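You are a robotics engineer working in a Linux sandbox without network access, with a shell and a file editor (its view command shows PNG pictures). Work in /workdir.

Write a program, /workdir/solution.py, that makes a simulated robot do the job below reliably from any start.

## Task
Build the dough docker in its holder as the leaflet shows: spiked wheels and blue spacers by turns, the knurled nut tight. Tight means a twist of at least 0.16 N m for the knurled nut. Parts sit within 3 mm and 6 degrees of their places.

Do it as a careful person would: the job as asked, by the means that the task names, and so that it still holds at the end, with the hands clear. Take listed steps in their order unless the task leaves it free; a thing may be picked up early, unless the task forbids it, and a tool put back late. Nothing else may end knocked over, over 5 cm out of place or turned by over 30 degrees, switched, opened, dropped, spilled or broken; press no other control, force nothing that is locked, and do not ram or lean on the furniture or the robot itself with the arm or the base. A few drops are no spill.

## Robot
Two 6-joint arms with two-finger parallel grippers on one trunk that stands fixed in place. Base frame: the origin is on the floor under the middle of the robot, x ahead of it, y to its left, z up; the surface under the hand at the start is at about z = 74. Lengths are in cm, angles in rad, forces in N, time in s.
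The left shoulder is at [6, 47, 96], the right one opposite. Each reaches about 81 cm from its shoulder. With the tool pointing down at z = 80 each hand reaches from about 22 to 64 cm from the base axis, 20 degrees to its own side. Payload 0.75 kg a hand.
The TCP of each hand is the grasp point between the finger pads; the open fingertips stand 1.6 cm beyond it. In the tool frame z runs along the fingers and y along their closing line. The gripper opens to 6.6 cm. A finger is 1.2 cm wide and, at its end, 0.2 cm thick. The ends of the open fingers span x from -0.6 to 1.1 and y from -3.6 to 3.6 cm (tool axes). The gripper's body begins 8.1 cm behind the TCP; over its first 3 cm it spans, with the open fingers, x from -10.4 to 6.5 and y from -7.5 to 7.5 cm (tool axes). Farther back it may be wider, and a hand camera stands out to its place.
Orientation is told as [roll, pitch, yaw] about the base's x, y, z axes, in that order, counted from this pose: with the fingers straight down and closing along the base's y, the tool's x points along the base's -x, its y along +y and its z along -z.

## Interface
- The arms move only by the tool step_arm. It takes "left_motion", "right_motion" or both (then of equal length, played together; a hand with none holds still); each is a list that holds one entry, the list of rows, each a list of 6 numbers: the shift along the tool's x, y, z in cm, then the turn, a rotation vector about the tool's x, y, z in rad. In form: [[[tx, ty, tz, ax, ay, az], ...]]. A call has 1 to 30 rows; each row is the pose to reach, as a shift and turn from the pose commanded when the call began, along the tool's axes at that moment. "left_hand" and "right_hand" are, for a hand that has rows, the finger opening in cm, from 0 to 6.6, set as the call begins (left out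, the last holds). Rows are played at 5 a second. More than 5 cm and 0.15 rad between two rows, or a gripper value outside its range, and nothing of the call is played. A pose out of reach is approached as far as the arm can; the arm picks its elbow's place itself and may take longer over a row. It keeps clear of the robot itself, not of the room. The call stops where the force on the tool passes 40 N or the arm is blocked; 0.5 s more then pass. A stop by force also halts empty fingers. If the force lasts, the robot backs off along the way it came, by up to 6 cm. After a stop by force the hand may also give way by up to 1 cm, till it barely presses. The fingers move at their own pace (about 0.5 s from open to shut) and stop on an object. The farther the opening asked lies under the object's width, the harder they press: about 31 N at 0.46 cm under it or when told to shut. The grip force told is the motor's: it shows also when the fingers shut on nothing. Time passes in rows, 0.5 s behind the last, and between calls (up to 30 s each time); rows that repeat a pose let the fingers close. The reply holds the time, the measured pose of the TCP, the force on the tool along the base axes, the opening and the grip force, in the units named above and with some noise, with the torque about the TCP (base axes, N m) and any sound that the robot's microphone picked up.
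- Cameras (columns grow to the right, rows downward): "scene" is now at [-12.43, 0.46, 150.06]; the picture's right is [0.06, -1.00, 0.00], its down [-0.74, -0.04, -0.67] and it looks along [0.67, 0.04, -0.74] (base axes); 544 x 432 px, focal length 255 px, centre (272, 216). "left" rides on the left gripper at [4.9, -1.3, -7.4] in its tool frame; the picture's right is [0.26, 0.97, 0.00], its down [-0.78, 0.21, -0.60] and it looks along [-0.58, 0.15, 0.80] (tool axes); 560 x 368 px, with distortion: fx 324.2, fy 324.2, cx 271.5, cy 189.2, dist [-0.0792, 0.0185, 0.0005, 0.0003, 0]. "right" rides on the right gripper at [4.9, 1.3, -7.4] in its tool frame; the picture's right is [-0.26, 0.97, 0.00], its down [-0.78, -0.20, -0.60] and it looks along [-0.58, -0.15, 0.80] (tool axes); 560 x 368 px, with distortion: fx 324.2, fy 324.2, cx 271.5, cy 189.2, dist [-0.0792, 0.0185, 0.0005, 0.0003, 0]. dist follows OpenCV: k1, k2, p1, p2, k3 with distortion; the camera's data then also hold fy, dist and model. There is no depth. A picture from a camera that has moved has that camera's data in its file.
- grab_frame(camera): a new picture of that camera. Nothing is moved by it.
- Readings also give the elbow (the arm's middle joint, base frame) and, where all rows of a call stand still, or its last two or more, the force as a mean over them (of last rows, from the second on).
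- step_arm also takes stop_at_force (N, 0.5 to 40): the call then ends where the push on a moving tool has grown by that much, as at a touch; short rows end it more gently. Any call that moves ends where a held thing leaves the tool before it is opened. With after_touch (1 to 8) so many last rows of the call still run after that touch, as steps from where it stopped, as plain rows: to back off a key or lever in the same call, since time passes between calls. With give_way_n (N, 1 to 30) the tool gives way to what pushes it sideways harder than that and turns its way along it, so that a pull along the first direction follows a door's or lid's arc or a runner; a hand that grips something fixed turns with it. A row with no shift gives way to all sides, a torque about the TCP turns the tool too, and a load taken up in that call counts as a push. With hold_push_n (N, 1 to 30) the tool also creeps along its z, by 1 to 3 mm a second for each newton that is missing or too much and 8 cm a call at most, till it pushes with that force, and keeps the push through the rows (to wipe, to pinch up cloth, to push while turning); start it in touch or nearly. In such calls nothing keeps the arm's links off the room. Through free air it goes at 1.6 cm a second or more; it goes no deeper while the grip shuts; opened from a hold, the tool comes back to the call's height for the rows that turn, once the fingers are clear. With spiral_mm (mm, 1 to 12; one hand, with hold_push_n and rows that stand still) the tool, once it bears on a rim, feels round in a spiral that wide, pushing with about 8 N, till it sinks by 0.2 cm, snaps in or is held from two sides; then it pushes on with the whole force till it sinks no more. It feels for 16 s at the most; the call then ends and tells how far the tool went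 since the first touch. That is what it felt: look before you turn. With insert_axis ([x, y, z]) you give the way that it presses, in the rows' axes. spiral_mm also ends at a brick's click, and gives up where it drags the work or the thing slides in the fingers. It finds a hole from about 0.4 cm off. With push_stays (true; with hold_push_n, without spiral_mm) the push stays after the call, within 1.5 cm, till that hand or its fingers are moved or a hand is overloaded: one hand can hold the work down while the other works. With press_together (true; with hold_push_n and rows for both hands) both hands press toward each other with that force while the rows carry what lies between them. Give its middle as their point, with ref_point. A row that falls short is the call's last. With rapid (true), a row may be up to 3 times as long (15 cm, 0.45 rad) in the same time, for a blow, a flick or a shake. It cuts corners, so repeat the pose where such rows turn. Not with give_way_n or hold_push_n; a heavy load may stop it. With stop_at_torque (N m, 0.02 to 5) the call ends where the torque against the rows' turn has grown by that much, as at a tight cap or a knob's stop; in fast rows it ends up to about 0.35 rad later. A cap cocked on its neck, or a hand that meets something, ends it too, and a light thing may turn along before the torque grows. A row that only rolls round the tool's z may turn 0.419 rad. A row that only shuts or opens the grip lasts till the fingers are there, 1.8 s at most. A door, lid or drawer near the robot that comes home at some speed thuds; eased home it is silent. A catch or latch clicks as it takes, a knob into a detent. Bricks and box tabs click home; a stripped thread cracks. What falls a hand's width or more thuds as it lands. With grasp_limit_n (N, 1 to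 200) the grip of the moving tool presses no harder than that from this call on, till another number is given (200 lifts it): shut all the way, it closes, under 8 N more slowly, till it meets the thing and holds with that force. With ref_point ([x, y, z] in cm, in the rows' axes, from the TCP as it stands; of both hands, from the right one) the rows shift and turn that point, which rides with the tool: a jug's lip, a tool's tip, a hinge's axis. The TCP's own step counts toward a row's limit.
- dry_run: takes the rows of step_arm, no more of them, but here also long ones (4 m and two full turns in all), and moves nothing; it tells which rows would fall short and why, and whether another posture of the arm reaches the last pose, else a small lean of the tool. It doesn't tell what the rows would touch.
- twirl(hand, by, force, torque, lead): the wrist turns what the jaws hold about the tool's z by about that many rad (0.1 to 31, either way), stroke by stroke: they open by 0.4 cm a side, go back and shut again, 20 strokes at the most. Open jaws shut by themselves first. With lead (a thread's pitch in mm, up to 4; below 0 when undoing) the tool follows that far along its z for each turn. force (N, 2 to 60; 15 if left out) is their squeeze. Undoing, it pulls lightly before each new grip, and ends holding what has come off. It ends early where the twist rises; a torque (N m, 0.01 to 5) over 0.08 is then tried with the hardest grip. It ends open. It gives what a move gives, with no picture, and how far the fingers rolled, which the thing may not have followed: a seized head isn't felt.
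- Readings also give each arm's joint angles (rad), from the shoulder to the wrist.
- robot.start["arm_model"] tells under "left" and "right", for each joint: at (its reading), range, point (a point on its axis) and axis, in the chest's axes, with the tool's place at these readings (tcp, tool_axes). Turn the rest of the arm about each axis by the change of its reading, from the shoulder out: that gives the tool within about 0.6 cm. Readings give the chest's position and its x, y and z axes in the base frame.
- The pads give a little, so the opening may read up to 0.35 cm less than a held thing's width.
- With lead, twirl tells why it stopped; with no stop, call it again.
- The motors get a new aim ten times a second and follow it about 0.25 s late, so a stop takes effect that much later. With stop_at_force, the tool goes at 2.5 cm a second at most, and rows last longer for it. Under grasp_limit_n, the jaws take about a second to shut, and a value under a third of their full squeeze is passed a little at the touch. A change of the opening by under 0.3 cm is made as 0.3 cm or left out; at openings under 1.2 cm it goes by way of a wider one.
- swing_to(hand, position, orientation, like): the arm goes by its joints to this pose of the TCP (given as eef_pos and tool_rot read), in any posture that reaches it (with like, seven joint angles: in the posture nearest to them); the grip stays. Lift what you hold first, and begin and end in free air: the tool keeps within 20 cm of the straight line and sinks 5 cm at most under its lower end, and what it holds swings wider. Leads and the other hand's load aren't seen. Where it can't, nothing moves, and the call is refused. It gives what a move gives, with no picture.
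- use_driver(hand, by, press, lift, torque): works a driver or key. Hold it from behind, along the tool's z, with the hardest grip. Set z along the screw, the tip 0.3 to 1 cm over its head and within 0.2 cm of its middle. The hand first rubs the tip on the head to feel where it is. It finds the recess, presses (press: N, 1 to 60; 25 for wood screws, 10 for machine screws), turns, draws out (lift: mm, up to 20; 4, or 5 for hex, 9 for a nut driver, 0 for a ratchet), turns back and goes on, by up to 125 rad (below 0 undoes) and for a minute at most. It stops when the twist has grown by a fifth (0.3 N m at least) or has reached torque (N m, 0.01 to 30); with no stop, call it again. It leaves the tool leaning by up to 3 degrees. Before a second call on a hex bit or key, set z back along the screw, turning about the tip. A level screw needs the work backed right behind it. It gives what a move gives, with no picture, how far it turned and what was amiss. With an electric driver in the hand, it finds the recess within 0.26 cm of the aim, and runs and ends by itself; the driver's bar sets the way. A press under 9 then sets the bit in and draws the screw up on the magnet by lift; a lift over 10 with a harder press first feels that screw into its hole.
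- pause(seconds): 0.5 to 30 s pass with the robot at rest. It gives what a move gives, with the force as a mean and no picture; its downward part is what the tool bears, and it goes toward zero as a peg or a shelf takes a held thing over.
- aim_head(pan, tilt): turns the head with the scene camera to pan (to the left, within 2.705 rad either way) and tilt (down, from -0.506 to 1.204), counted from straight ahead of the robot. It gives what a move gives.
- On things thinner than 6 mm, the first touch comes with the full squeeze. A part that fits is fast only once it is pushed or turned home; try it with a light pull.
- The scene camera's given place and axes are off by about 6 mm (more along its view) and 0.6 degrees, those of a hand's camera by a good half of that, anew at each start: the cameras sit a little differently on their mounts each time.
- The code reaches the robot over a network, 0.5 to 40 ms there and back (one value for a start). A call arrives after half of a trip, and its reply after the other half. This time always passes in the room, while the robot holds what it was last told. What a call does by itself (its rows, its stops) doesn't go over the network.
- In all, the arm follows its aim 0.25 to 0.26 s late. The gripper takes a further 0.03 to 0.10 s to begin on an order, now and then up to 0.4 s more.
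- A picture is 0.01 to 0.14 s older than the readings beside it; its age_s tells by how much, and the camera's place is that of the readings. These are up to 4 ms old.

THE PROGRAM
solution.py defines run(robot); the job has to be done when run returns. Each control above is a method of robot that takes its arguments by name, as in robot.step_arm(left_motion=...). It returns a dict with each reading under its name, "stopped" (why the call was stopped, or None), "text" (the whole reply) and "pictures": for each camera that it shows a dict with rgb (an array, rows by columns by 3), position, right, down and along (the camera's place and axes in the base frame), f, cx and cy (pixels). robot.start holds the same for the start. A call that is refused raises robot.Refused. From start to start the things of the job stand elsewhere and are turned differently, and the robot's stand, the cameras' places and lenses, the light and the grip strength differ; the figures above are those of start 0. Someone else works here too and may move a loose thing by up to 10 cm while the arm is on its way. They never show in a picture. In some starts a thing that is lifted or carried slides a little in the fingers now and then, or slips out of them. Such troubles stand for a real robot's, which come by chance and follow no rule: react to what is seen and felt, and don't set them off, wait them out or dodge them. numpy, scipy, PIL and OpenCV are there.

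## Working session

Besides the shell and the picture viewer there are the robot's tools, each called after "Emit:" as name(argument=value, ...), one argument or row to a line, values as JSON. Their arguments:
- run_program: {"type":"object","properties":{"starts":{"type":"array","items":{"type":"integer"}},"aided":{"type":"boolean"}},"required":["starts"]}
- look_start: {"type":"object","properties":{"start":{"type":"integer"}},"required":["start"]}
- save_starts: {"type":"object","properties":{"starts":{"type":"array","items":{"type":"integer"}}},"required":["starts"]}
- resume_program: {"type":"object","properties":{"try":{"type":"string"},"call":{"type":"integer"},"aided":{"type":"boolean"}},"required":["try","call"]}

Start 0 reads:
clock: 0.0
left_eef_pos: [36.28, 28.7, 105.5]
left_tool_rot: [0.013, 0.018, 0.0]
left_contact_force: [-0.6, -0.6, 0.8]
left_torque: [-0.03, -0.01, 0.02]
left_opening: 6.59
left_gripper_force: 0.0
left_joint angles: [0.545, -0.005, 0.0, 1.595, 0.0, 1.574, 0.543]
left_elbow: [11.0, 44.0, 126.0]
right_eef_pos: [34.0, -9.0, 98.6]
right_tool_rot: [-0.017, 0.016, 0.005]
right_contact_force: [0.0, 0.3, -0.1]
right_torque: [0.03, -0.06, 0.0]
right_opening: 6.59
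right_gripper_force: 0.1
right_joint angles: [0.935, 0.424, 0.0, 1.223, 0.002, 1.518, 0.929]
right_elbow: [16.51, -32.7, 120.93]
chest position: [-0.01, 0.01, 96.0]
chest axes: [[1.0, 0.0, 0.0], [0.0, 1.0, 0.0], [0.0, 0.0, 1.0]]
head pan, tilt: [0.056, 0.836]
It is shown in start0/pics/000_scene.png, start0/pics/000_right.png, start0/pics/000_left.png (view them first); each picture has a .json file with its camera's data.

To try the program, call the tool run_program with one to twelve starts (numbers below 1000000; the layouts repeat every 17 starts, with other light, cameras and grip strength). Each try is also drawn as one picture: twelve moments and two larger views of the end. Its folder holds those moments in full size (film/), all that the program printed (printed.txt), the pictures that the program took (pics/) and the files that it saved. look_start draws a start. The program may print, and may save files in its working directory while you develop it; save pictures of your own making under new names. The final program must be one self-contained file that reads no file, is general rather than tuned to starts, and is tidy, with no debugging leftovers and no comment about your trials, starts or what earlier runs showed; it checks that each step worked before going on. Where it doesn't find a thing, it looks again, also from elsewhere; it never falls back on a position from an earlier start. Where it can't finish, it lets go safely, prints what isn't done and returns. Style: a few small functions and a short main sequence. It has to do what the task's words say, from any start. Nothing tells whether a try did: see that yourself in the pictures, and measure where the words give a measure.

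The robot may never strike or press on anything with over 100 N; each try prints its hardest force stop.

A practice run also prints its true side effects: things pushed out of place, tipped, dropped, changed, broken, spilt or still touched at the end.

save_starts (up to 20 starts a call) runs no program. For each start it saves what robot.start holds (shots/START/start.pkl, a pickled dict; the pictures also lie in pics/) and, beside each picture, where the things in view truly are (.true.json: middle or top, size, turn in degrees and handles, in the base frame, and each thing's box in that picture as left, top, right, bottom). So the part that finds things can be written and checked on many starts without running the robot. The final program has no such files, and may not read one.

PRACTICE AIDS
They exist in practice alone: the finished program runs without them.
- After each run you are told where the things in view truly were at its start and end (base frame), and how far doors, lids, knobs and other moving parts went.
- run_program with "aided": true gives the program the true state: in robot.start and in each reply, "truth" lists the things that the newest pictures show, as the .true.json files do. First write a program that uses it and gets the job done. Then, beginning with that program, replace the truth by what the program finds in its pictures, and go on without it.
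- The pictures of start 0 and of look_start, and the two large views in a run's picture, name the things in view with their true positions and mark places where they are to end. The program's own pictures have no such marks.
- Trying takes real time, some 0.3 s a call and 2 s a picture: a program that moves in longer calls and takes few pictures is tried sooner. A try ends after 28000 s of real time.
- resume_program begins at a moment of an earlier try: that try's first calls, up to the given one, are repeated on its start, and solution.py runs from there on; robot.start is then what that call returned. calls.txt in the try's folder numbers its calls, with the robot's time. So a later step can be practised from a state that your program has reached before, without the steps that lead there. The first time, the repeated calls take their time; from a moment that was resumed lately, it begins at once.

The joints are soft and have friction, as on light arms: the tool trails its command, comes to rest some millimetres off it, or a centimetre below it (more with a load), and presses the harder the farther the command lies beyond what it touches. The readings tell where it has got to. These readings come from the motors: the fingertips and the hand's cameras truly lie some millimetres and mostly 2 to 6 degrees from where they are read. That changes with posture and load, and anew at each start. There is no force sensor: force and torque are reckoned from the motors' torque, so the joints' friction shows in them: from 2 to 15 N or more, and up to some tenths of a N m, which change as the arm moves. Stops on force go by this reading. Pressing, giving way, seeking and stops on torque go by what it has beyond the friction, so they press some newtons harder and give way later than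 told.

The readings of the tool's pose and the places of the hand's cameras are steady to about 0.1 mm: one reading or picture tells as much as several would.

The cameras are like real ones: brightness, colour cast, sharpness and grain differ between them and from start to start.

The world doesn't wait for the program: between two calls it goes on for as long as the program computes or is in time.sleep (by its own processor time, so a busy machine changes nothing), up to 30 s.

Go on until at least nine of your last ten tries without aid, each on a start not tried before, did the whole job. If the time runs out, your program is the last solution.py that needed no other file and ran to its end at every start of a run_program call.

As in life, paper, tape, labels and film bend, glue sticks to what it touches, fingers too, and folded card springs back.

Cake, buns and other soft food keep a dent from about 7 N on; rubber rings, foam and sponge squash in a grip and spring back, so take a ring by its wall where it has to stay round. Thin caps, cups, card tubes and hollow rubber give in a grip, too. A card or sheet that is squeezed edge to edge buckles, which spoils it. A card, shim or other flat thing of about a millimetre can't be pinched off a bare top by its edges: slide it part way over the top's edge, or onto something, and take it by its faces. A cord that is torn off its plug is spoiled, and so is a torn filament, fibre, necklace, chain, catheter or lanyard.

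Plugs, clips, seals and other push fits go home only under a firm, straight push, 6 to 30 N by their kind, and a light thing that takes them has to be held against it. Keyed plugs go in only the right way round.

```bash
cd /workdir; ls -laR . | head -50; cat start0/pics/*.json; nproc; free -g; python3 -c "import cv2, numpy, scipy; print(cv2.__version__, numpy.__version__, scipy.__version__)"
```

```text
.:
total 16
drwxr-xr-x  4 agent agent 4096 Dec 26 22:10 .
drwxr-xr-x 22 root  root  4096 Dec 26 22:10 ..
drwxr-xr-x  2 agent agent 4096 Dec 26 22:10 pics
drwxr-xr-x  3 agent agent 4096 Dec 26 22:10 start0

./pics:
total 8
drwxr-xr-x 2 agent agent 4096 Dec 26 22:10 .
drwxr-xr-x 4 agent agent 4096 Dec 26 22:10 ..

./start0:
total 12
drwxr-xr-x 3 agent agent 4096 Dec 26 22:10 .
drwxr-xr-x 4 agent agent 4096 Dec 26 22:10 ..
drwxr-xr-x 2 agent agent 4096 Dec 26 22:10 pics

./start0/pics:
total 864
drwxr-xr-x 2 agent agent   4096 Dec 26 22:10 .
drwxr-xr-x 3 agent agent   4096 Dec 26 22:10 ..
-rw-r--r-- 1 agent agent    273 Jan  1  1970 000_left.json
-rw-r--r-- 1 agent agent 232702 Jan  1  1970 000_left.png
-rw-r--r-- 1 agent agent    273 Jan  1  1970 000_right.json
-rw-r--r-- 1 agent agent 254608 Jan  1  1970 000_right.png
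-rw-r--r-- 1 agent agent    194 Jan  1  1970 000_scene.json
-rw-r--r-- 1 agent agent 369223 Jan  1  1970 000_scene.png
{"position": [31.67, 27.46, 112.95], "right": [-0.2558, 0.9666, 0.0151], "down": [0.7863, 0.1989, 0.5849], "along": [0.5623, 0.1616, -0.811], "f": 324.2, "cx": 271.5, "cy": 189.2, "fy": 324.2, "dist": [-0.0792, 0.0185, 0.0005, 0.0003, 0], "model": "radial", "age_s": 0.017}{"position": [29.25, -7.6, 106.05], "right": [0.2499, 0.968, -0.0221], "down": [0.786, -0.1894, 0.5885], "along": [0.5655, -0.1644, -0.8081], "f": 324.2, "cx": 271.5, "cy": 189.2, "fy": 324.2, "dist": [-0.0792, 0.0185, 0.0005, 0.0003, 0], "model": "radial", "age_s": 0.037}{"position": [-12.43, 0.46, 150.06], "right": [0.056, -0.9984, 0.0], "down": [-0.741, -0.0416, -0.6703], "along": [0.6692, 0.0376, -0.7421], "f": 254.9, "cx": 272.0, "cy": 216.0, "age_s": 0.022}2
               total        used        free      shared  buff/cache   available
Mem:               3           0           3           0           0           3
Swap:              0           0           0
4.12.0 2.3.5 1.16.1
```

View /workdir/start0/pics/000_scene.png

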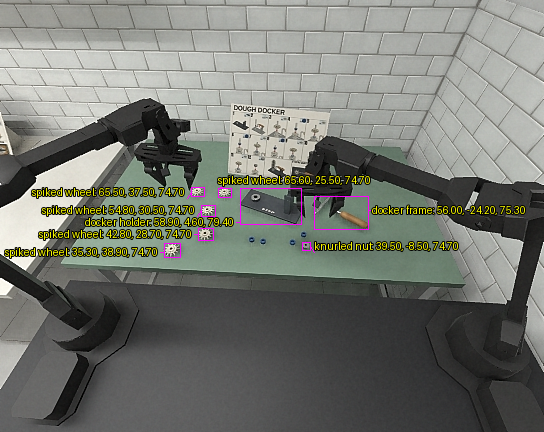

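View /workdir/start0/pics/000_right.png

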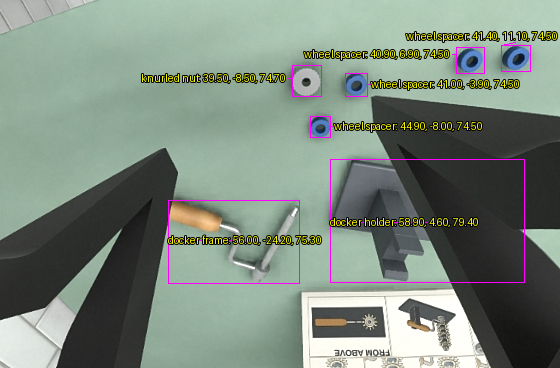

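View /workdir/start0/pics/000_left.png

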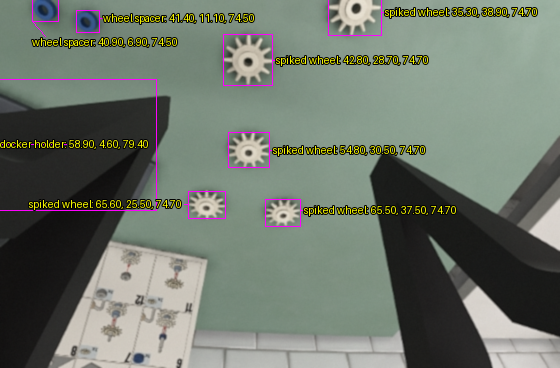

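Emit:
save_starts(
  starts=[0,1,2,3,4,5,6,7,8,9,10,11,12,13,14,15,16],
)

```text
shots/0: start.pkl, pics/000_scene.true.json, pics/000_right.true.json, pics/000_left.true.json
shots/1: start.pkl, pics/000_scene.true.json, pics/000_right.true.json, pics/000_left.true.json
shots/2: start.pkl, pics/000_scene.true.json, pics/000_right.true.json, pics/000_left.true.json
shots/3: start.pkl, pics/000_scene.true.json, pics/000_right.true.json, pics/000_left.true.json
shots/4: start.pkl, pics/000_scene.true.json, pics/000_right.true.json, pics/000_left.true.json
shots/5: start.pkl, pics/000_scene.true.json, pics/000_right.true.json, pics/000_left.true.json
shots/6: start.pkl, pics/000_scene.true.json, pics/000_right.true.json, pics/000_left.true.json
shots/7: start.pkl, pics/000_scene.true.json, pics/000_right.true.json, pics/000_left.true.json
shots/8: start.pkl, pics/000_scene.true.json, pics/000_right.true.json, pics/000_left.true.json
shots/9: start.pkl, pics/000_scene.true.json, pics/000_right.true.json, pics/000_left.true.json
shots/10: start.pkl, pics/000_scene.true.json, pics/000_right.true.json, pics/000_left.true.json
shots/11: start.pkl, pics/000_scene.true.json, pics/000_right.true.json, pics/000_left.true.json
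shots/12: start.pkl, pics/000_scene.true.json, pics/000_right.true.json, pics/000_left.true.json
shots/13: start.pkl, pics/000_scene.true.json, pics/000_right.true.json, pics/000_left.true.json
shots/14: start.pkl, pics/000_scene.true.json, pics/000_right.true.json, pics/000_left.true.json
shots/15: start.pkl, pics/000_scene.true.json, pics/000_right.true.json, pics/000_left.true.json
shots/16: start.pkl, pics/000_scene.true.json, pics/000_right.true.json, pics/000_left.true.json
```

Emit:
look_start(
  start=1,
)

```text
clock: 0.0
left_eef_pos: [34.27, 8.5, 101.78]
left_tool_rot: [0.019, 0.012, -0.006]
left_contact_force: [0.4, -1.2, 0.7]
left_torque: [0.04, -0.01, 0.01]
left_opening: 6.6
left_gripper_force: 0.0
left_joint angles: [0.937, 0.443, 0.0, 1.087, 0.0, 1.634, 0.932]
left_elbow: [16.8, 32.29, 120.59]
right_eef_pos: [44.35, -26.76, 98.47]
right_tool_rot: [-0.009, 0.019, 0.005]
right_contact_force: [0.0, -0.6, -0.2]
right_torque: [0.01, -0.02, 0.01]
right_opening: 6.6
right_gripper_force: 0.0
right_joint angles: [0.485, 0.284, 0.0, 1.442, 0.0, 1.435, 0.48]
right_elbow: [18.5, -40.4, 123.11]
chest position: [-0.01, -0.0, 96.0]
chest axes: [[1.0, 0.0, 0.0], [0.0, 1.0, 0.0], [0.0, 0.0, 1.0]]
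head pan, tilt: [-0.218, 1.157]
pictures: runs/002_start1/pics/000_scene.png, runs/002_start1/pics/000_right.png, runs/002_start1/pics/000_left.png
```

```bash
cd /workdir; cat shots/0/pics/000_scene.true.json; echo; cat shots/0/pics/000_right.true.json; echo; python3 -c "
import pickle
d=pickle.load(open('shots/0/start.pkl','rb'))
for k,v in d.items():
    if k!='pictures': print(k, repr(v)[:3000])
for k,v in d['pictures'].items(): print(k, {a:(b if a!='rgb' else b.shape) for a,b in v.items()})
"; ls -R runs | head
```

```text
{"time_s": 0.0, "things": [{"name": "docker holder", "centre": [58.9, 4.6, 79.4], "size": [25.0, 10.0, 10.9], "yaw": -112.0, "tilt": 0, "foot_top_z": [74.0, 84.9], "box": [240, 188, 301, 224]}, {"name": "docker frame", "centre": [56.0, -24.2, 75.3], "size": [20.1, 2.6, 16.0], "yaw": -124.0, "tilt": 88, "foot_top_z": [73.8, 76.8], "box": [314, 196, 368, 229]}, {"name": "spiked wheel", "centre": [42.8, 28.7, 74.7], "size": [5.6, 5.6, 1.4], "yaw": -82.0, "tilt": 0, "foot_top_z": [74.0, 75.4], "box": [198, 228, 213, 240]}, {"name": "wheel spacer", "centre": [41.4, 11.1, 74.5], "size": [2.0, 2.0, 1.0], "yaw": 54.0, "tilt": 0, "foot_top_z": [74.0, 75.0]}, {"name": "spiked wheel", "centre": [35.3, 38.9, 74.7], "size": [5.6, 5.6, 1.4], "yaw": -109.0, "tilt": 0, "foot_top_z": [74.0, 75.4], "box": [164, 243, 180, 257]}, {"name": "wheel spacer", "centre": [40.9, 6.9, 74.5], "size": [2.0, 2.0, 1.0], "yaw": -101.0, "tilt": 0, "foot_top_z": [74.0, 75.0]}, {"name": "spiked wheel", "centre": [54.8, 30.5, 74.7], "size": [5.6, 5.6, 1.4], "yaw": -125.0, "tilt": 0, "foot_top_z": [74.0, 75.4], "box": [201, 205, 215, 216]}, {"name": "wheel spacer", "centre": [44.9, -8.0, 74.5], "size": [2.0, 2.0, 1.0], "yaw": 65.0, "tilt": 0, "foot_top_z": [74.0, 75.0]}, {"name": "spiked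 wheel", "centre": [65.5, 37.5, 74.7], "size": [5.6, 5.6, 1.4], "yaw": -98.0, "tilt": 0, "foot_top_z": [74.0, 75.4], "box": [191, 187, 204, 196]}, {"name": "wheel spacer", "centre": [41.0, -3.9, 74.5], "size": [2.0, 2.0, 1.0], "yaw": 90.0, "tilt": 0, "foot_top_z": [74.0, 75.0]}, {"name": "spiked wheel", "centre": [65.6, 25.5, 74.7], "size": [5.6, 5.6, 1.4], "yaw": 64.0, "tilt": 0, "foot_top_z": [74.0, 75.4], "box": [218, 188, 231, 197]}, {"name": "knurled nut", "centre": [39.5, -8.5, 74.7], "size": [2.7, 2.7, 1.5], "yaw": 46.0, "tilt": 0, "foot_top_z": [74.0, 75.5], "box": [302, 242, 310, 250]}]}
{"time_s": 0.0, "things": [{"name": "docker holder", "centre": [58.9, 4.6, 79.4], "size": [25.0, 10.0, 10.9], "yaw": -112.0, "tilt": 0, "foot_top_z": [74.0, 84.9], "box": [330, 159, 524, 282]}, {"name": "docker frame", "centre": [56.0, -24.2, 75.3], "size": [20.1, 2.6, 16.0], "yaw": -124.0, "tilt": 88, "foot_top_z": [73.8, 76.8], "box": [168, 200, 299, 283]}, {"name": "spiked wheel", "centre": [42.8, 28.7, 74.7], "size": [5.6, 5.6, 1.4], "yaw": -82.0, "tilt": 0, "foot_top_z": [74.0, 75.4]}, {"name": "wheel spacer", "centre": [41.4, 11.1, 74.5], "size": [2.0, 2.0, 1.0], "yaw": 54.0, "tilt": 0, "foot_top_z": [74.0, 75.0], "box": [501, 45, 530, 71]}, {"name": "spiked wheel", "centre": [35.3, 38.9, 74.7], "size": [5.6, 5.6, 1.4], "yaw": -109.0, "tilt": 0, "foot_top_z": [74.0, 75.4]}, {"name": "wheel spacer", "centre": [40.9, 6.9, 74.5], "size": [2.0, 2.0, 1.0], "yaw": -101.0, "tilt": 0, "foot_top_z": [74.0, 75.0], "box": [456, 47, 484, 73]}, {"name": "spiked wheel", "centre": [54.8, 30.5, 74.7], "size": [5.6, 5.6, 1.4], "yaw": -125.0, "tilt": 0, "foot_top_z": [74.0, 75.4]}, {"name": "wheel spacer", "centre": [44.9, -8.0, 74.5], "size": [2.0, 2.0, 1.0], "yaw": 65.0, "tilt": 0, "foot_top_z":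 [74.0, 75.0], "box": [310, 116, 330, 137]}, {"name": "spiked wheel", "centre": [65.5, 37.5, 74.7], "size": [5.6, 5.6, 1.4], "yaw": -98.0, "tilt": 0, "foot_top_z": [74.0, 75.4]}, {"name": "wheel spacer", "centre": [41.0, -3.9, 74.5], "size": [2.0, 2.0, 1.0], "yaw": 90.0, "tilt": 0, "foot_top_z": [74.0, 75.0], "box": [345, 73, 367, 96]}, {"name": "spiked wheel", "centre": [65.6, 25.5, 74.7], "size": [5.6, 5.6, 1.4], "yaw": 64.0, "tilt": 0, "foot_top_z": [74.0, 75.4]}, {"name": "knurled nut", "centre": [39.5, -8.5, 74.7], "size": [2.7, 2.7, 1.5], "yaw": 46.0, "tilt": 0, "foot_top_z": [74.0, 75.5], "box": [292, 65, 321, 96]}]}
stopped None
text 'clock: 0.0\nleft_eef_pos: [36.28, 28.7, 105.5]\nleft_tool_rot: [0.013, 0.018, 0.0]\nleft_contact_force: [-0.6, -0.6, 0.8]\nleft_torque: [-0.03, -0.01, 0.02]\nleft_opening: 6.59\nleft_gripper_force: 0.0\nleft_joint angles: [0.545, -0.005, 0.0, 1.595, 0.0, 1.574, 0.543]\nleft_elbow: [11.0, 44.0, 126.0]\nright_eef_pos: [34.0, -9.0, 98.6]\nright_tool_rot: [-0.017, 0.016, 0.005]\nright_contact_force: [0.0, 0.3, -0.1]\nright_torque: [0.03, -0.06, 0.0]\nright_opening: 6.59\nright_gripper_force: 0.1\nright_joint angles: [0.935, 0.424, 0.0, 1.223, 0.002, 1.518, 0.929]\nright_elbow: [16.51, -32.7, 120.93]\nchest position: [-0.01, 0.01, 96.0]\nchest axes: [[1.0, 0.0, 0.0], [0.0, 1.0, 0.0], [0.0, 0.0, 1.0]]\nhead pan, tilt: [0.056, 0.836]'
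clock 0.0
left_eef_pos [36.28, 28.7, 105.5]
left_tool_rot [0.013, 0.018, 0.0]
left_contact_force [-0.6, -0.6, 0.8]
left_torque [-0.03, -0.01, 0.02]
left_opening 6.59
left_gripper_force 0.0
left_joint angles [0.545, -0.005, 0.0, 1.595, 0.0, 1.574, 0.543]
left_elbow [11.0, 44.0, 126.0]
right_eef_pos [34.0, -9.0, 98.6]
right_tool_rot [-0.017, 0.016, 0.005]
right_contact_force [0.0, 0.3, -0.1]
right_torque [0.03, -0.06, 0.0]
right_opening 6.59
right_gripper_force 0.1
right_joint angles [0.935, 0.424, 0.0, 1.223, 0.002, 1.518, 0.929]
right_elbow [16.51, -32.7, 120.93]
chest position [-0.01, 0.01, 96.0]
chest axes [[1.0, 0.0, 0.0], [0.0, 1.0, 0.0], [0.0, 0.0, 1.0]]
head pan, tilt [0.056, 0.836]
arm_model {'left': {'at': [0.54419, -0.00471, 0.0, 1.59453, 0.0, 1.57376, 0.54262], 'range': [[-3.05433, 3.05433], [-1.81514, 1.22173], [0.0, 0.0], [0.03491, 3.10669], [-3.05433, 3.05433], [-1.8326, 2.19911], [-3.05433, 3.05433]], 'point': [[6.0, 47.0, -4.8], [6.0, 47.0, 0.0], [6.0, 47.0, 0.0], [10.97, 43.99, 30.03], [28.08, 33.64, 29.65], [36.63, 28.46, 29.46], [36.44, 28.58, 18.98]], 'axis': [[0.0, 0.0, -1.0], [0.5178, 0.8555, 0.0], [0.0, 0.0, 0.0], [0.5178, 0.8555, 0.0], [-0.8554, 0.5177, 0.0191], [0.5178, 0.8555, 0.0001], [0.0187, -0.0114, 0.9998]], 'slides': [False, False, False, False, False, False, False], 'tcp': [36.27, 28.69, 9.49], 'tool_axes': [[-0.9998, 0.0008, 0.018], [0.001, 0.9999, 0.0114], [-0.018, 0.0114, -0.9998]]}, 'right': {'at': [0.93532, 0.42412, 0.0, 1.22382, 0.00157, 1.51756, 0.92852], 'range': [[-3.05433, 3.05433], [-1.81514, 1.22173], [0.0, 0.0], [0.03491, 3.10669], [-3.05433, 3.05433], [-1.8326, 2.19911], [-3.05433, 3.05433]], 'point': [[6.0, -47.0, -4.81], [6.0, -47.0, 0.0], [6.0, -47.0, 0.0], [16.55, -32.7, 24.89], [28.39, -16.65, 23.35], [34.3, -8.62, 22.58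], [34.14, -8.82, 12.11]], 'axis': [[0.0, 0.0, 1.0], [-0.8048, 0.5936, 0.0], [0.0, 0.0, 0.0], [-0.8048, 0.5936, 0.0], [0.5918, 0.8024, -0.0771], [-0.8047, 0.5937, 0.0016], [-0.0156, -0.0184, -0.9997]], 'slides': [False, False, False, False, False, False, False], 'tcp': [34.0, -8.99, 2.61], 'tool_axes': [[-0.9999, -0.0058, 0.0149], [-0.0061, 0.9998, -0.0183], [-0.0148, -0.0184, -0.9997]]}}
scene {'position': array([-12.43,   0.46, 150.06]), 'right': array([ 0.056 , -0.9984,  0.    ]), 'down': array([-0.741 , -0.0416, -0.6703]), 'along': array([ 0.6692,  0.0376, -0.7421]), 'f': 254.9, 'cx': 272.0, 'cy': 216.0, 'age_s': 0.022, 'rgb': (432, 544, 3)}
right {'position': array([ 29.25,  -7.6 , 106.05]), 'right': array([ 0.2499,  0.968 , -0.0221]), 'down': array([ 0.786 , -0.1894,  0.5885]), 'along': array([ 0.5655, -0.1644, -0.8081]), 'f': 324.2, 'cx': 271.5, 'cy': 189.2, 'fy': 324.2, 'dist': array([-0.0792,  0.0185,  0.0005,  0.0003,  0.    ]), 'model': 'radial', 'age_s': 0.037, 'rgb': (368, 560, 3)}
left {'position': array([ 31.67,  27.46, 112.95]), 'right': array([-0.2558,  0.9666,  0.0151]), 'down': array([0.7863, 0.1989, 0.5849]), 'along': array([ 0.5623,  0.1616, -0.811 ]), 'f': 324.2, 'cx': 271.5, 'cy': 189.2, 'fy': 324.2, 'dist': array([-0.0792,  0.0185,  0.0005,  0.0003,  0.    ]), 'model': 'radial', 'age_s': 0.017, 'rgb': (368, 560, 3)}
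runs:
002_start1

runs/002_start1:
pics

runs/002_start1/pics:
000_left.json
000_left.png
000_right.json
```

View /workdir/runs/002_start1/pics/000_scene.png

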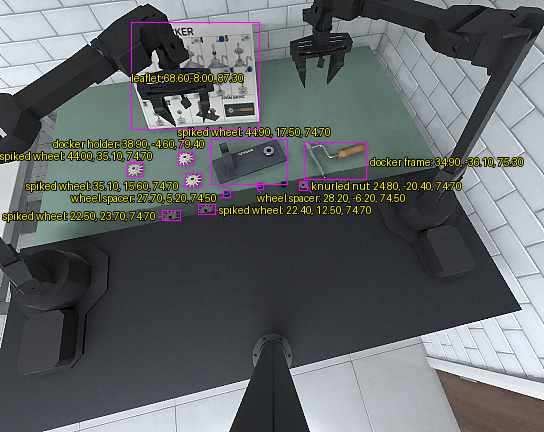

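```bash
cd /workdir; cat > /tmp/summ.py <<'E'
import json,glob,pickle
for s in range(17):
    th={}
    for f in glob.glob(f'shots/{s}/pics/*.true.json'):
        for t in json.load(open(f))['things']:
            th[(t['name'],tuple(t['centre']))]=t
    d=pickle.load(open(f'shots/{s}/start.pkl','rb'))
    print('START',s,d['left_eef_pos'],d['right_eef_pos'],d['head pan, tilt'], d['pictures']['scene']['position'], d['pictures']['scene']['f'], d['pictures']['left']['f'],d['pictures']['right']['f'])
    for k in sorted(th):
        t=th[k]; print('   ',t['name'],t['centre'],t['size'],t['yaw'],t['tilt'],t['foot_top_z'], {a:b for a,b in t.items() if a not in('name','centre','size','yaw','tilt','foot_top_z','box')})
E
python3 /tmp/summ.py
```

```text
START 0 [36.28, 28.7, 105.5] [34.0, -9.0, 98.6] [0.056, 0.836] [-12.43   0.46 150.06] 254.9 324.2 324.2
    docker frame [56.0, -24.2, 75.3] [20.1, 2.6, 16.0] -124.0 88 [73.8, 76.8] {}
    docker holder [58.9, 4.6, 79.4] [25.0, 10.0, 10.9] -112.0 0 [74.0, 84.9] {}
    knurled nut [39.5, -8.5, 74.7] [2.7, 2.7, 1.5] 46.0 0 [74.0, 75.5] {}
    spiked wheel [35.3, 38.9, 74.7] [5.6, 5.6, 1.4] -109.0 0 [74.0, 75.4] {}
    spiked wheel [42.8, 28.7, 74.7] [5.6, 5.6, 1.4] -82.0 0 [74.0, 75.4] {}
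    spiked wheel [54.8, 30.5, 74.7] [5.6, 5.6, 1.4] -125.0 0 [74.0, 75.4] {}
    spiked wheel [65.5, 37.5, 74.7] [5.6, 5.6, 1.4] -98.0 0 [74.0, 75.4] {}
    spiked wheel [65.6, 25.5, 74.7] [5.6, 5.6, 1.4] 64.0 0 [74.0, 75.4] {}
    wheel spacer [40.9, 6.9, 74.5] [2.0, 2.0, 1.0] -101.0 0 [74.0, 75.0] {}
    wheel spacer [41.0, -3.9, 74.5] [2.0, 2.0, 1.0] 90.0 0 [74.0, 75.0] {}
    wheel spacer [41.4, 11.1, 74.5] [2.0, 2.0, 1.0] 54.0 0 [74.0, 75.0] {}
    wheel spacer [44.9, -8.0, 74.5] [2.0, 2.0, 1.0] 65.0 0 [74.0, 75.0] {}
START 1 [34.27, 8.5, 101.78] [44.35, -26.76, 98.47] [-0.218, 1.157] [-14.7   -1.33 147.73] 243.8 324.2 324.2
    docker frame [34.9, -36.1, 75.3] [20.1, 2.6, 16.0] -81.0 88 [73.8, 76.8] {}
    docker holder [38.9, -4.6, 79.4] [25.0, 10.0, 10.9] 100.0 0 [74.0, 84.9] {}
    knurled nut [24.8, -20.4, 74.7] [2.7, 2.7, 1.5] -111.0 0 [74.0, 75.5] {}
    leaflet [68.6, 8.0, 87.3] [42.0, 19.3, 26.5] -97.0 0 [74.0, 100.5] {}
    spiked wheel [22.4, 12.5, 74.7] [5.6, 5.6, 1.4] -29.0 0 [74.0, 75.4] {}
    spiked wheel [22.5, 23.7, 74.7] [5.6, 5.6, 1.4] 83.0 0 [74.0, 75.4] {}
    spiked wheel [35.1, 15.6, 74.7] [5.6, 5.6, 1.4] 93.0 0 [74.0, 75.4] {}
    spiked wheel [44.0, 35.1, 74.7] [5.6, 5.6, 1.4] 46.0 0 [74.0, 75.4] {}
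    spiked wheel [44.9, 17.5, 74.7] [5.6, 5.6, 1.4] 101.0 0 [74.0, 75.4] {}
    wheel spacer [27.7, 5.2, 74.5] [2.0, 2.0, 1.0] -3.0 0 [74.0, 75.0] {}
    wheel spacer [28.2, -6.2, 74.5] [2.0, 2.0, 1.0] -13.0 0 [74.0, 75.0] {}
START 2 [37.92, 25.01, 106.52] [28.67, -2.88, 105.34] [0.138, 0.876] [-12.72   1.11 149.74] 210.5 324.2 324.2
    docker frame [38.9, -25.7, 75.3] [20.1, 2.6, 16.0] -72.0 88 [73.8, 76.8] {}
    docker holder [38.0, 1.0, 79.4] [25.0, 10.0, 10.9] -90.0 0 [74.0, 84.9] {}
    leaflet [66.0, 4.4, 87.3] [42.0, 19.3, 26.5] -98.0 0 [74.0, 100.5] {}
    spiked wheel [22.1, 18.2, 74.7] [5.6, 5.6, 1.4] -170.0 0 [74.0, 75.4] {}
    spiked wheel [22.9, 39.4, 74.7] [5.6, 5.6, 1.4] 151.0 0 [74.0, 75.4] {}
    spiked wheel [35.4, 20.7, 74.7] [5.6, 5.6, 1.4] 63.0 0 [74.0, 75.4] {}
    spiked wheel [48.3, 15.5, 74.7] [5.6, 5.6, 1.4] -60.0 0 [74.0, 75.4] {}
    spiked wheel [53.1, 35.1, 74.7] [5.6, 5.6, 1.4] -101.0 0 [74.0, 75.4] {}
START 3 [33.34, 11.66, 100.49] [34.9, -22.92, 106.2] [0.035, 0.827] [-12.37   0.29 150.13] 224.3 324.2 324.2
    docker frame [40.4, -38.8, 75.3] [20.1, 2.6, 16.0] -102.0 88 [73.8, 76.8] {}
    docker holder [53.6, -9.9, 79.4] [25.0, 10.0, 10.9] -76.0 0 [74.0, 84.9] {}
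    knurled nut [37.7, -15.9, 74.7] [2.7, 2.7, 1.5] -160.0 0 [74.0, 75.5] {}
    spiked wheel [34.0, 17.4, 74.7] [5.6, 5.6, 1.4] 102.0 0 [74.0, 75.4] {}
    spiked wheel [42.3, 9.0, 74.7] [5.6, 5.6, 1.4] -81.0 0 [74.0, 75.4] {}
    spiked wheel [45.2, 37.8, 74.7] [5.6, 5.6, 1.4] 153.0 0 [74.0, 75.4] {}
    spiked wheel [46.2, 26.6, 74.7] [5.6, 5.6, 1.4] 84.0 0 [74.0, 75.4] {}
    spiked wheel [55.9, 15.8, 74.7] [5.6, 5.6, 1.4] 20.0 0 [74.0, 75.4] {}
    wheel spacer [36.1, -4.7, 74.5] [2.0, 2.0, 1.0] 169.0 0 [74.0, 75.0] {}
    wheel spacer [41.2, 0.7, 74.5] [2.0, 2.0, 1.0] -55.0 0 [74.0, 75.0] {}
    wheel spacer [42.1, -8.6, 74.5] [2.0, 2.0, 1.0] 89.0 0 [74.0, 75.0] {}
START 4 [36.75, 19.9, 99.69] [27.47, -9.01, 108.2] [-0.056, 0.932] [-13.    -0.42 149.29] 223.8 324.2 324.2
    docker frame [55.0, -29.3, 75.3] [20.1, 2.6, 16.0] -118.0 88 [73.8, 76.8] {}
    docker holder [56.6, 2.1, 79.4] [25.0, 10.0, 10.9] -104.0 0 [74.0, 84.9] {}
    knurled nut [42.4, -10.8, 74.7] [2.7, 2.7, 1.5] 154.0 0 [74.0, 75.5] {}
    spiked wheel [43.9, 32.0, 74.7] [5.6, 5.6, 1.4] -91.0 0 [74.0, 75.4] {}
    spiked wheel [44.8, 24.2, 74.7] [5.6, 5.6, 1.4] 177.0 0 [74.0, 75.4] {}
    spiked wheel [52.4, 21.7, 74.7] [5.6, 5.6, 1.4] 12.0 0 [74.0, 75.4] {}
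    spiked wheel [53.5, 39.1, 74.7] [5.6, 5.6, 1.4] 63.0 0 [74.0, 75.4] {}
    spiked wheel [62.8, 27.3, 74.7] [5.6, 5.6, 1.4] -16.0 0 [74.0, 75.4] {}
    wheel spacer [35.2, 1.0, 74.5] [2.0, 2.0, 1.0] -151.0 0 [74.0, 75.0] {}
    wheel spacer [36.8, 7.9, 74.5] [2.0, 2.0, 1.0] 20.0 0 [74.0, 75.0] {}
    wheel spacer [44.1, -5.2, 74.5] [2.0, 2.0, 1.0] 159.0 0 [74.0, 75.0] {}
    wheel spacer [53.2, -14.0, 74.5] [2.0, 2.0, 1.0] -4.0 0 [74.0, 75.0] {}
START 5 [33.07, 12.6, 104.36] [27.05, -10.19, 107.11] [-0.047, 0.974] [-13.25  -0.35 148.98] 275.2 324.2 324.2
    docker frame [34.9, -34.2, 75.3] [20.1, 2.6, 16.0] -77.0 88 [73.8, 76.8] {}
    docker holder [46.2, -6.5, 79.4] [25.0, 10.0, 10.9] -94.0 0 [74.0, 84.9] {}
    knurled nut [36.4, -1.4, 74.7] [2.7, 2.7, 1.5] 136.0 0 [74.0, 75.5] {}
    leaflet [66.4, -7.1, 87.3] [42.0, 19.3, 26.5] -99.0 0 [74.0, 100.5] {}
    spiked wheel [28.6, 10.9, 74.7] [5.6, 5.6, 1.4] 150.0 0 [74.0, 75.4] {}
    spiked wheel [29.4, 25.1, 74.7] [5.6, 5.6, 1.4] -179.0 0 [74.0, 75.4] {}
    spiked wheel [34.3, 37.4, 74.7] [5.6, 5.6, 1.4] 162.0 0 [74.0, 75.4] {}
    spiked wheel [39.9, 12.9, 74.7] [5.6, 5.6, 1.4] -126.0 0 [74.0, 75.4] {}
    spiked wheel [47.4, 23.8, 74.7] [5.6, 5.6, 1.4] 103.0 0 [74.0, 75.4] {}
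    wheel spacer [27.8, -10.3, 74.5] [2.0, 2.0, 1.0] -98.0 0 [74.0, 75.0] {}
    wheel spacer [36.8, 5.7, 74.5] [2.0, 2.0, 1.0] -6.0 0 [74.0, 75.0] {}
    wheel spacer [37.3, -14.1, 74.5] [2.0, 2.0, 1.0] -16.0 0 [74.0, 75.0] {}
START 6 [33.31, 11.85, 98.48] [30.91, -17.13, 104.87] [0.075, 0.817] [-12.34   0.63 150.23] 223.5 324.2 324.2
    docker frame [60.1, -34.6, 75.3] [20.1, 2.6, 16.0] -102.0 88 [73.8, 76.8] {}
    docker holder [59.5, -5.9, 79.4] [25.0, 10.0, 10.9] -100.0 0 [74.0, 84.9] {}
    knurled nut [39.3, -21.2, 74.7] [2.7, 2.7, 1.5] 120.0 0 [74.0, 75.5] {}
    spiked wheel [37.5, 32.7, 74.7] [5.6, 5.6, 1.4] 141.0 0 [74.0, 75.4] {}
    spiked wheel [39.1, 17.2, 74.7] [5.6, 5.6, 1.4] -89.0 0 [74.0, 75.4] {}
    spiked wheel [50.1, 28.8, 74.7] [5.6, 5.6, 1.4] -74.0 0 [74.0, 75.4] {}
    spiked wheel [54.7, 17.2, 74.7] [5.6, 5.6, 1.4] 155.0 0 [74.0, 75.4] {}
    spiked wheel [67.6, 22.2, 74.7] [5.6, 5.6, 1.4] -90.0 0 [74.0, 75.4] {}
    wheel spacer [39.3, -14.3, 74.5] [2.0, 2.0, 1.0] -162.0 0 [74.0, 75.0] {}
    wheel spacer [41.3, 3.1, 74.5] [2.0, 2.0, 1.0] 60.0 0 [74.0, 75.0] {}
    wheel spacer [48.2, -9.3, 74.5] [2.0, 2.0, 1.0] -115.0 0 [74.0, 75.0] {}
START 7 [39.11, 21.42, 99.77] [32.83, -12.87, 103.41] [-0.068, 1.148] [-14.42  -0.43 147.61] 206.8 324.2 324.2
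    docker frame [35.9, -29.6, 75.3] [20.1, 2.6, 16.0] -98.0 88 [73.8, 76.8] {}
    docker holder [44.3, -0.9, 79.4] [25.0, 10.0, 10.9] -94.0 0 [74.0, 84.9] {}
    knurled nut [30.3, 0.8, 74.7] [2.7, 2.7, 1.5] 18.0 0 [74.0, 75.5] {}
    spiked wheel [30.1, 39.7, 74.7] [5.6, 5.6, 1.4] 137.0 0 [74.0, 75.4] {}
    spiked wheel [35.3, 24.8, 74.7] [5.6, 5.6, 1.4] -51.0 0 [74.0, 75.4] {}
    spiked wheel [45.5, 23.0, 74.7] [5.6, 5.6, 1.4] 105.0 0 [74.0, 75.4] {}
    spiked wheel [50.8, 39.4, 74.7] [5.6, 5.6, 1.4] 121.0 0 [74.0, 75.4] {}
    spiked wheel [55.3, 9.4, 74.7] [5.6, 5.6, 1.4] -102.0 0 [74.0, 75.4] {}
    wheel spacer [33.8, -4.6, 74.5] [2.0, 2.0, 1.0] -170.0 0 [74.0, 75.0] {}
START 8 [33.64, 10.61, 100.71] [36.95, -29.13, 99.72] [-0.093, 0.846] [-12.51  -0.76 149.98] 229.7 324.2 324.2
    docker frame [41.4, -38.5, 75.3] [20.1, 2.6, 16.0] -71.0 88 [73.8, 76.8] {}
    docker holder [42.4, -10.3, 79.4] [25.0, 10.0, 10.9] -93.0 0 [74.0, 84.9] {}
    leaflet [65.9, -1.1, 87.3] [42.0, 19.3, 26.5] -108.0 0 [74.0, 100.5] {}
    spiked wheel [23.7, 13.0, 74.7] [5.6, 5.6, 1.4] 166.0 0 [74.0, 75.4] {}
    spiked wheel [34.9, 25.2, 74.7] [5.6, 5.6, 1.4] 168.0 0 [74.0, 75.4] {}
    spiked wheel [35.9, 13.7, 74.7] [5.6, 5.6, 1.4] -57.0 0 [74.0, 75.4] {}
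    spiked wheel [43.7, 22.9, 74.7] [5.6, 5.6, 1.4] -105.0 0 [74.0, 75.4] {}
    spiked wheel [44.9, 10.7, 74.7] [5.6, 5.6, 1.4] 174.0 0 [74.0, 75.4] {}
START 9 [37.17, 19.04, 100.72] [34.01, -9.15, 100.4] [0.164, 0.883] [-12.79   1.3  149.68] 276.0 324.2 324.2
    docker frame [55.9, -19.3, 75.3] [20.1, 2.6, 16.0] -89.0 88 [73.8, 76.8] {}
    docker holder [51.4, 3.2, 79.4] [25.0, 10.0, 10.9] -2.0 0 [74.0, 84.9] {}
    knurled nut [41.2, -16.8, 74.7] [2.7, 2.7, 1.5] 7.0 0 [74.0, 75.5] {}
    spiked wheel [32.2, 20.4, 74.7] [5.6, 5.6, 1.4] 97.0 0 [74.0, 75.4] {}
    spiked wheel [35.1, 34.5, 74.7] [5.6, 5.6, 1.4] 156.0 0 [74.0, 75.4] {}
    spiked wheel [44.5, 16.0, 74.7] [5.6, 5.6, 1.4] -104.0 0 [74.0, 75.4] {}
    spiked wheel [53.2, 27.4, 74.7] [5.6, 5.6, 1.4] 12.0 0 [74.0, 75.4] {}
    spiked wheel [53.8, 14.8, 74.7] [5.6, 5.6, 1.4] 61.0 0 [74.0, 75.4] {}
    wheel spacer [27.9, 0.5, 74.5] [2.0, 2.0, 1.0] -89.0 0 [74.0, 75.0] {}
    wheel spacer [30.4, 8.5, 74.5] [2.0, 2.0, 1.0] -74.0 0 [74.0, 75.0] {}
    wheel spacer [34.1, 0.1, 74.5] [2.0, 2.0, 1.0] -3.0 0 [74.0, 75.0] {}
    wheel spacer [44.5, -7.2, 74.5] [2.0, 2.0, 1.0] -81.0 0 [74.0, 75.0] {}
START 10 [33.89, 9.99, 104.5] [34.27, -23.93, 106.4] [-0.051, 1.033] [-13.66  -0.36 148.54] 212.8 324.2 324.2
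    docker frame [40.6, -38.4, 75.3] [20.1, 2.6, 16.0] -90.0 88 [73.8, 76.8] {}
    docker holder [47.6, -9.7, 79.4] [25.0, 10.0, 10.9] 71.0 0 [74.0, 84.9] {}
    knurled nut [24.2, -30.7, 74.7] [2.7, 2.7, 1.5] -90.0 0 [74.0, 75.5] {}
    spiked wheel [25.3, 13.8, 74.7] [5.6, 5.6, 1.4] -105.0 0 [74.0, 75.4] {}
    spiked wheel [34.6, 23.4, 74.7] [5.6, 5.6, 1.4] -113.0 0 [74.0, 75.4] {}
    spiked wheel [39.6, 12.9, 74.7] [5.6, 5.6, 1.4] -141.0 0 [74.0, 75.4] {}
    spiked wheel [45.0, 26.6, 74.7] [5.6, 5.6, 1.4] 120.0 0 [74.0, 75.4] {}
    spiked wheel [53.1, 13.0, 74.7] [5.6, 5.6, 1.4] -168.0 0 [74.0, 75.4] {}
    wheel spacer [34.1, -9.5, 74.5] [2.0, 2.0, 1.0] -86.0 0 [74.0, 75.0] {}
    wheel spacer [35.7, -21.2, 74.5] [2.0, 2.0, 1.0] -123.0 0 [74.0, 75.0] {}
START 11 [37.08, 26.68, 106.88] [34.62, -5.87, 96.15] [-0.073, 0.857] [-12.56  -0.6  149.89] 241.8 324.2 324.2
    docker frame [38.2, -28.3, 75.3] [20.1, 2.6, 16.0] -105.0 88 [73.8, 76.8] {}
    docker holder [51.3, -1.0, 79.4] [25.0, 10.0, 10.9] 112.0 0 [74.0, 84.9] {}
    knurled nut [29.8, -10.0, 74.7] [2.7, 2.7, 1.5] -89.0 0 [74.0, 75.5] {}
    leaflet [76.8, 5.5, 87.3] [42.0, 19.3, 26.5] -94.0 0 [74.0, 100.5] {}
    spiked wheel [32.3, 20.2, 74.7] [5.6, 5.6, 1.4] 69.0 0 [74.0, 75.4] {}
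    spiked wheel [32.7, 35.6, 74.7] [5.6, 5.6, 1.4] 2.0 0 [74.0, 75.4] {}
    spiked wheel [44.8, 43.8, 74.7] [5.6, 5.6, 1.4] -95.0 0 [74.0, 75.4] {}
    spiked wheel [52.9, 26.6, 74.7] [5.6, 5.6, 1.4] -96.0 0 [74.0, 75.4] {}
    spiked wheel [54.7, 17.8, 74.7] [5.6, 5.6, 1.4] -105.0 0 [74.0, 75.4] {}
    wheel spacer [37.6, 0.9, 74.5] [2.0, 2.0, 1.0] 74.0 0 [74.0, 75.0] {}
START 12 [38.39, 16.41, 98.18] [32.52, -13.58, 98.96] [-0.047, 0.749] [-11.98  -0.41 150.81] 254.1 324.2 324.2
    docker frame [48.6, -35.1, 75.3] [20.1, 2.6, 16.0] -85.0 88 [73.8, 76.8] {}
    docker holder [51.4, -6.5, 79.4] [25.0, 10.0, 10.9] -90.0 0 [74.0, 84.9] {}
    knurled nut [30.8, -25.3, 74.7] [2.7, 2.7, 1.5] -118.0 0 [74.0, 75.5] {}
    spiked wheel [33.7, 15.6, 74.7] [5.6, 5.6, 1.4] -175.0 0 [74.0, 75.4] {}
    spiked wheel [37.4, 23.6, 74.7] [5.6, 5.6, 1.4] -93.0 0 [74.0, 75.4] {}
    spiked wheel [42.2, 13.8, 74.7] [5.6, 5.6, 1.4] 53.0 0 [74.0, 75.4] {}
    spiked wheel [45.9, 32.7, 74.7] [5.6, 5.6, 1.4] 69.0 0 [74.0, 75.4] {}
    spiked wheel [55.7, 16.2, 74.7] [5.6, 5.6, 1.4] 128.0 0 [74.0, 75.4] {}
    wheel spacer [29.4, -2.0, 74.5] [2.0, 2.0, 1.0] 39.0 0 [74.0, 75.0] {}
    wheel spacer [29.6, 7.1, 74.5] [2.0, 2.0, 1.0] -57.0 0 [74.0, 75.0] {}
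    wheel spacer [34.9, 3.6, 74.5] [2.0, 2.0, 1.0] 86.0 0 [74.0, 75.0] {}
    wheel spacer [41.5, -14.9, 74.5] [2.0, 2.0, 1.0] 104.0 0 [74.0, 75.0] {}
START 13 [32.0, 15.11, 105.55] [34.28, -8.04, 98.54] [0.052, 1.077] [-13.97   0.37 148.24] 271.9 324.2 324.2
    docker frame [39.3, -29.7, 75.3] [20.1, 2.6, 16.0] -96.0 88 [73.8, 76.8] {}
    docker holder [38.3, 0.1, 79.4] [25.0, 10.0, 10.9] 91.0 0 [74.0, 84.9] {}
    leaflet [61.8, 11.0, 87.3] [42.0, 19.3, 26.5] -88.0 0 [74.0, 100.5] {}
    spiked wheel [23.9, 31.8, 74.7] [5.6, 5.6, 1.4] 72.0 0 [74.0, 75.4] {}
    spiked wheel [28.3, 18.6, 74.7] [5.6, 5.6, 1.4] -91.0 0 [74.0, 75.4] {}
    spiked wheel [36.0, 17.7, 74.7] [5.6, 5.6, 1.4] -18.0 0 [74.0, 75.4] {}
    spiked wheel [40.7, 32.5, 74.7] [5.6, 5.6, 1.4] 88.0 0 [74.0, 75.4] {}
    spiked wheel [45.1, 20.0, 74.7] [5.6, 5.6, 1.4] -44.0 0 [74.0, 75.4] {}
    wheel spacer [25.0, 2.9, 74.5] [2.0, 2.0, 1.0] -176.0 0 [74.0, 75.0] {}
    wheel spacer [25.8, 12.4, 74.5] [2.0, 2.0, 1.0] 88.0 0 [74.0, 75.0] {}
    wheel spacer [29.4, -14.0, 74.5] [2.0, 2.0, 1.0] -58.0 0 [74.0, 75.0] {}
START 14 [33.86, 9.98, 102.96] [37.66, -17.93, 100.72] [-0.258, 1.058] [-14.05  -1.75 148.37] 239.3 324.2 324.2
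    docker frame [30.7, -39.1, 75.3] [20.1, 2.6, 16.0] -125.0 88 [73.8, 76.8] {}
    docker holder [43.4, -9.5, 79.4] [25.0, 10.0, 10.9] 105.0 0 [74.0, 84.9] {}
    knurled nut [24.8, -16.9, 74.7] [2.7, 2.7, 1.5] 100.0 0 [74.0, 75.5] {}
    leaflet [70.0, -5.1, 87.3] [42.0, 19.3, 26.5] -93.0 0 [74.0, 100.5] {}
    spiked wheel [28.5, 13.3, 74.7] [5.6, 5.6, 1.4] -71.0 0 [74.0, 75.4] {}
    spiked wheel [31.5, 31.4, 74.7] [5.6, 5.6, 1.4] -19.0 0 [74.0, 75.4] {}
    spiked wheel [37.5, 11.7, 74.7] [5.6, 5.6, 1.4] 12.0 0 [74.0, 75.4] {}
    spiked wheel [44.9, 32.2, 74.7] [5.6, 5.6, 1.4] 98.0 0 [74.0, 75.4] {}
    spiked wheel [50.8, 16.7, 74.7] [5.6, 5.6, 1.4] 148.0 0 [74.0, 75.4] {}
START 15 [34.35, 7.95, 98.3] [37.5, -18.31, 101.53] [0.051, 0.831] [-12.4    0.43 150.11] 216.3 324.2 324.2
    docker frame [41.8, -32.7, 75.3] [20.1, 2.6, 16.0] -74.0 88 [73.8, 76.8] {}
    docker holder [46.9, -8.3, 79.4] [25.0, 10.0, 10.9] -150.0 0 [74.0, 84.9] {}
    leaflet [76.2, -12.0, 87.3] [42.0, 19.3, 26.5] -97.0 0 [74.0, 100.5] {}
    spiked wheel [27.4, 27.5, 74.7] [5.6, 5.6, 1.4] -72.0 0 [74.0, 75.4] {}
    spiked wheel [31.2, 16.6, 74.7] [5.6, 5.6, 1.4] 143.0 0 [74.0, 75.4] {}
    spiked wheel [43.2, 11.0, 74.7] [5.6, 5.6, 1.4] -76.0 0 [74.0, 75.4] {}
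    spiked wheel [52.5, 19.3, 74.7] [5.6, 5.6, 1.4] -76.0 0 [74.0, 75.4] {}
    spiked wheel [57.8, 9.4, 74.7] [5.6, 5.6, 1.4] 123.0 0 [74.0, 75.4] {}
START 16 [34.86, 5.3, 99.36] [33.62, -24.89, 108.18] [0.065, 1.089] [-14.07   0.43 148.16] 209.9 324.2 324.2
    docker frame [55.2, -38.3, 75.3] [20.1, 2.6, 16.0] -107.0 88 [73.8, 76.8] {}
    docker holder [50.1, -10.2, 79.4] [25.0, 10.0, 10.9] -77.0 0 [74.0, 84.9] {}
    knurled nut [34.1, -12.9, 74.7] [2.7, 2.7, 1.5] 149.0 0 [74.0, 75.5] {}
    spiked wheel [29.9, 32.6, 74.7] [5.6, 5.6, 1.4] -96.0 0 [74.0, 75.4] {}
    spiked wheel [34.8, 12.3, 74.7] [5.6, 5.6, 1.4] 96.0 0 [74.0, 75.4] {}
    spiked wheel [39.2, 21.3, 74.7] [5.6, 5.6, 1.4] 164.0 0 [74.0, 75.4] {}
    spiked wheel [42.7, 10.8, 74.7] [5.6, 5.6, 1.4] -6.0 0 [74.0, 75.4] {}
    spiked wheel [54.2, 10.2, 74.7] [5.6, 5.6, 1.4] 112.0 0 [74.0, 75.4] {}
    wheel spacer [30.7, -18.3, 74.5] [2.0, 2.0, 1.0] -69.0 0 [74.0, 75.0] {}
    wheel spacer [38.5, -18.9, 74.5] [2.0, 2.0, 1.0] 132.0 0 [74.0, 75.0] {}
    wheel spacer [38.8, -8.9, 74.5] [2.0, 2.0, 1.0] 100.0 0 [74.0, 75.0] {}
```

```bash
cd /workdir; mkdir -p v; cat > /tmp/mont.py <<'E'
import pickle,cv2,numpy as np
ims=[]
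for s in range(17):
    d=pickle.load(open(f'shots/{s}/start.pkl','rb'))
    im=d['pictures']['scene']['rgb'][:,:,::-1].copy()
    cv2.putText(im,str(s),(10,30),0,1,(0,0,255),2)
    ims.append(im)
ims.append(ims[0]*0)
for k in range(3):
    m=np.vstack([np.hstack(ims[k*6+i*3:k*6+i*3+3]) for i in range(2)])
    cv2.imwrite(f'v/scenes{k}.png',m)
E
python3 /tmp/mont.py
```

```text
(no output)
```

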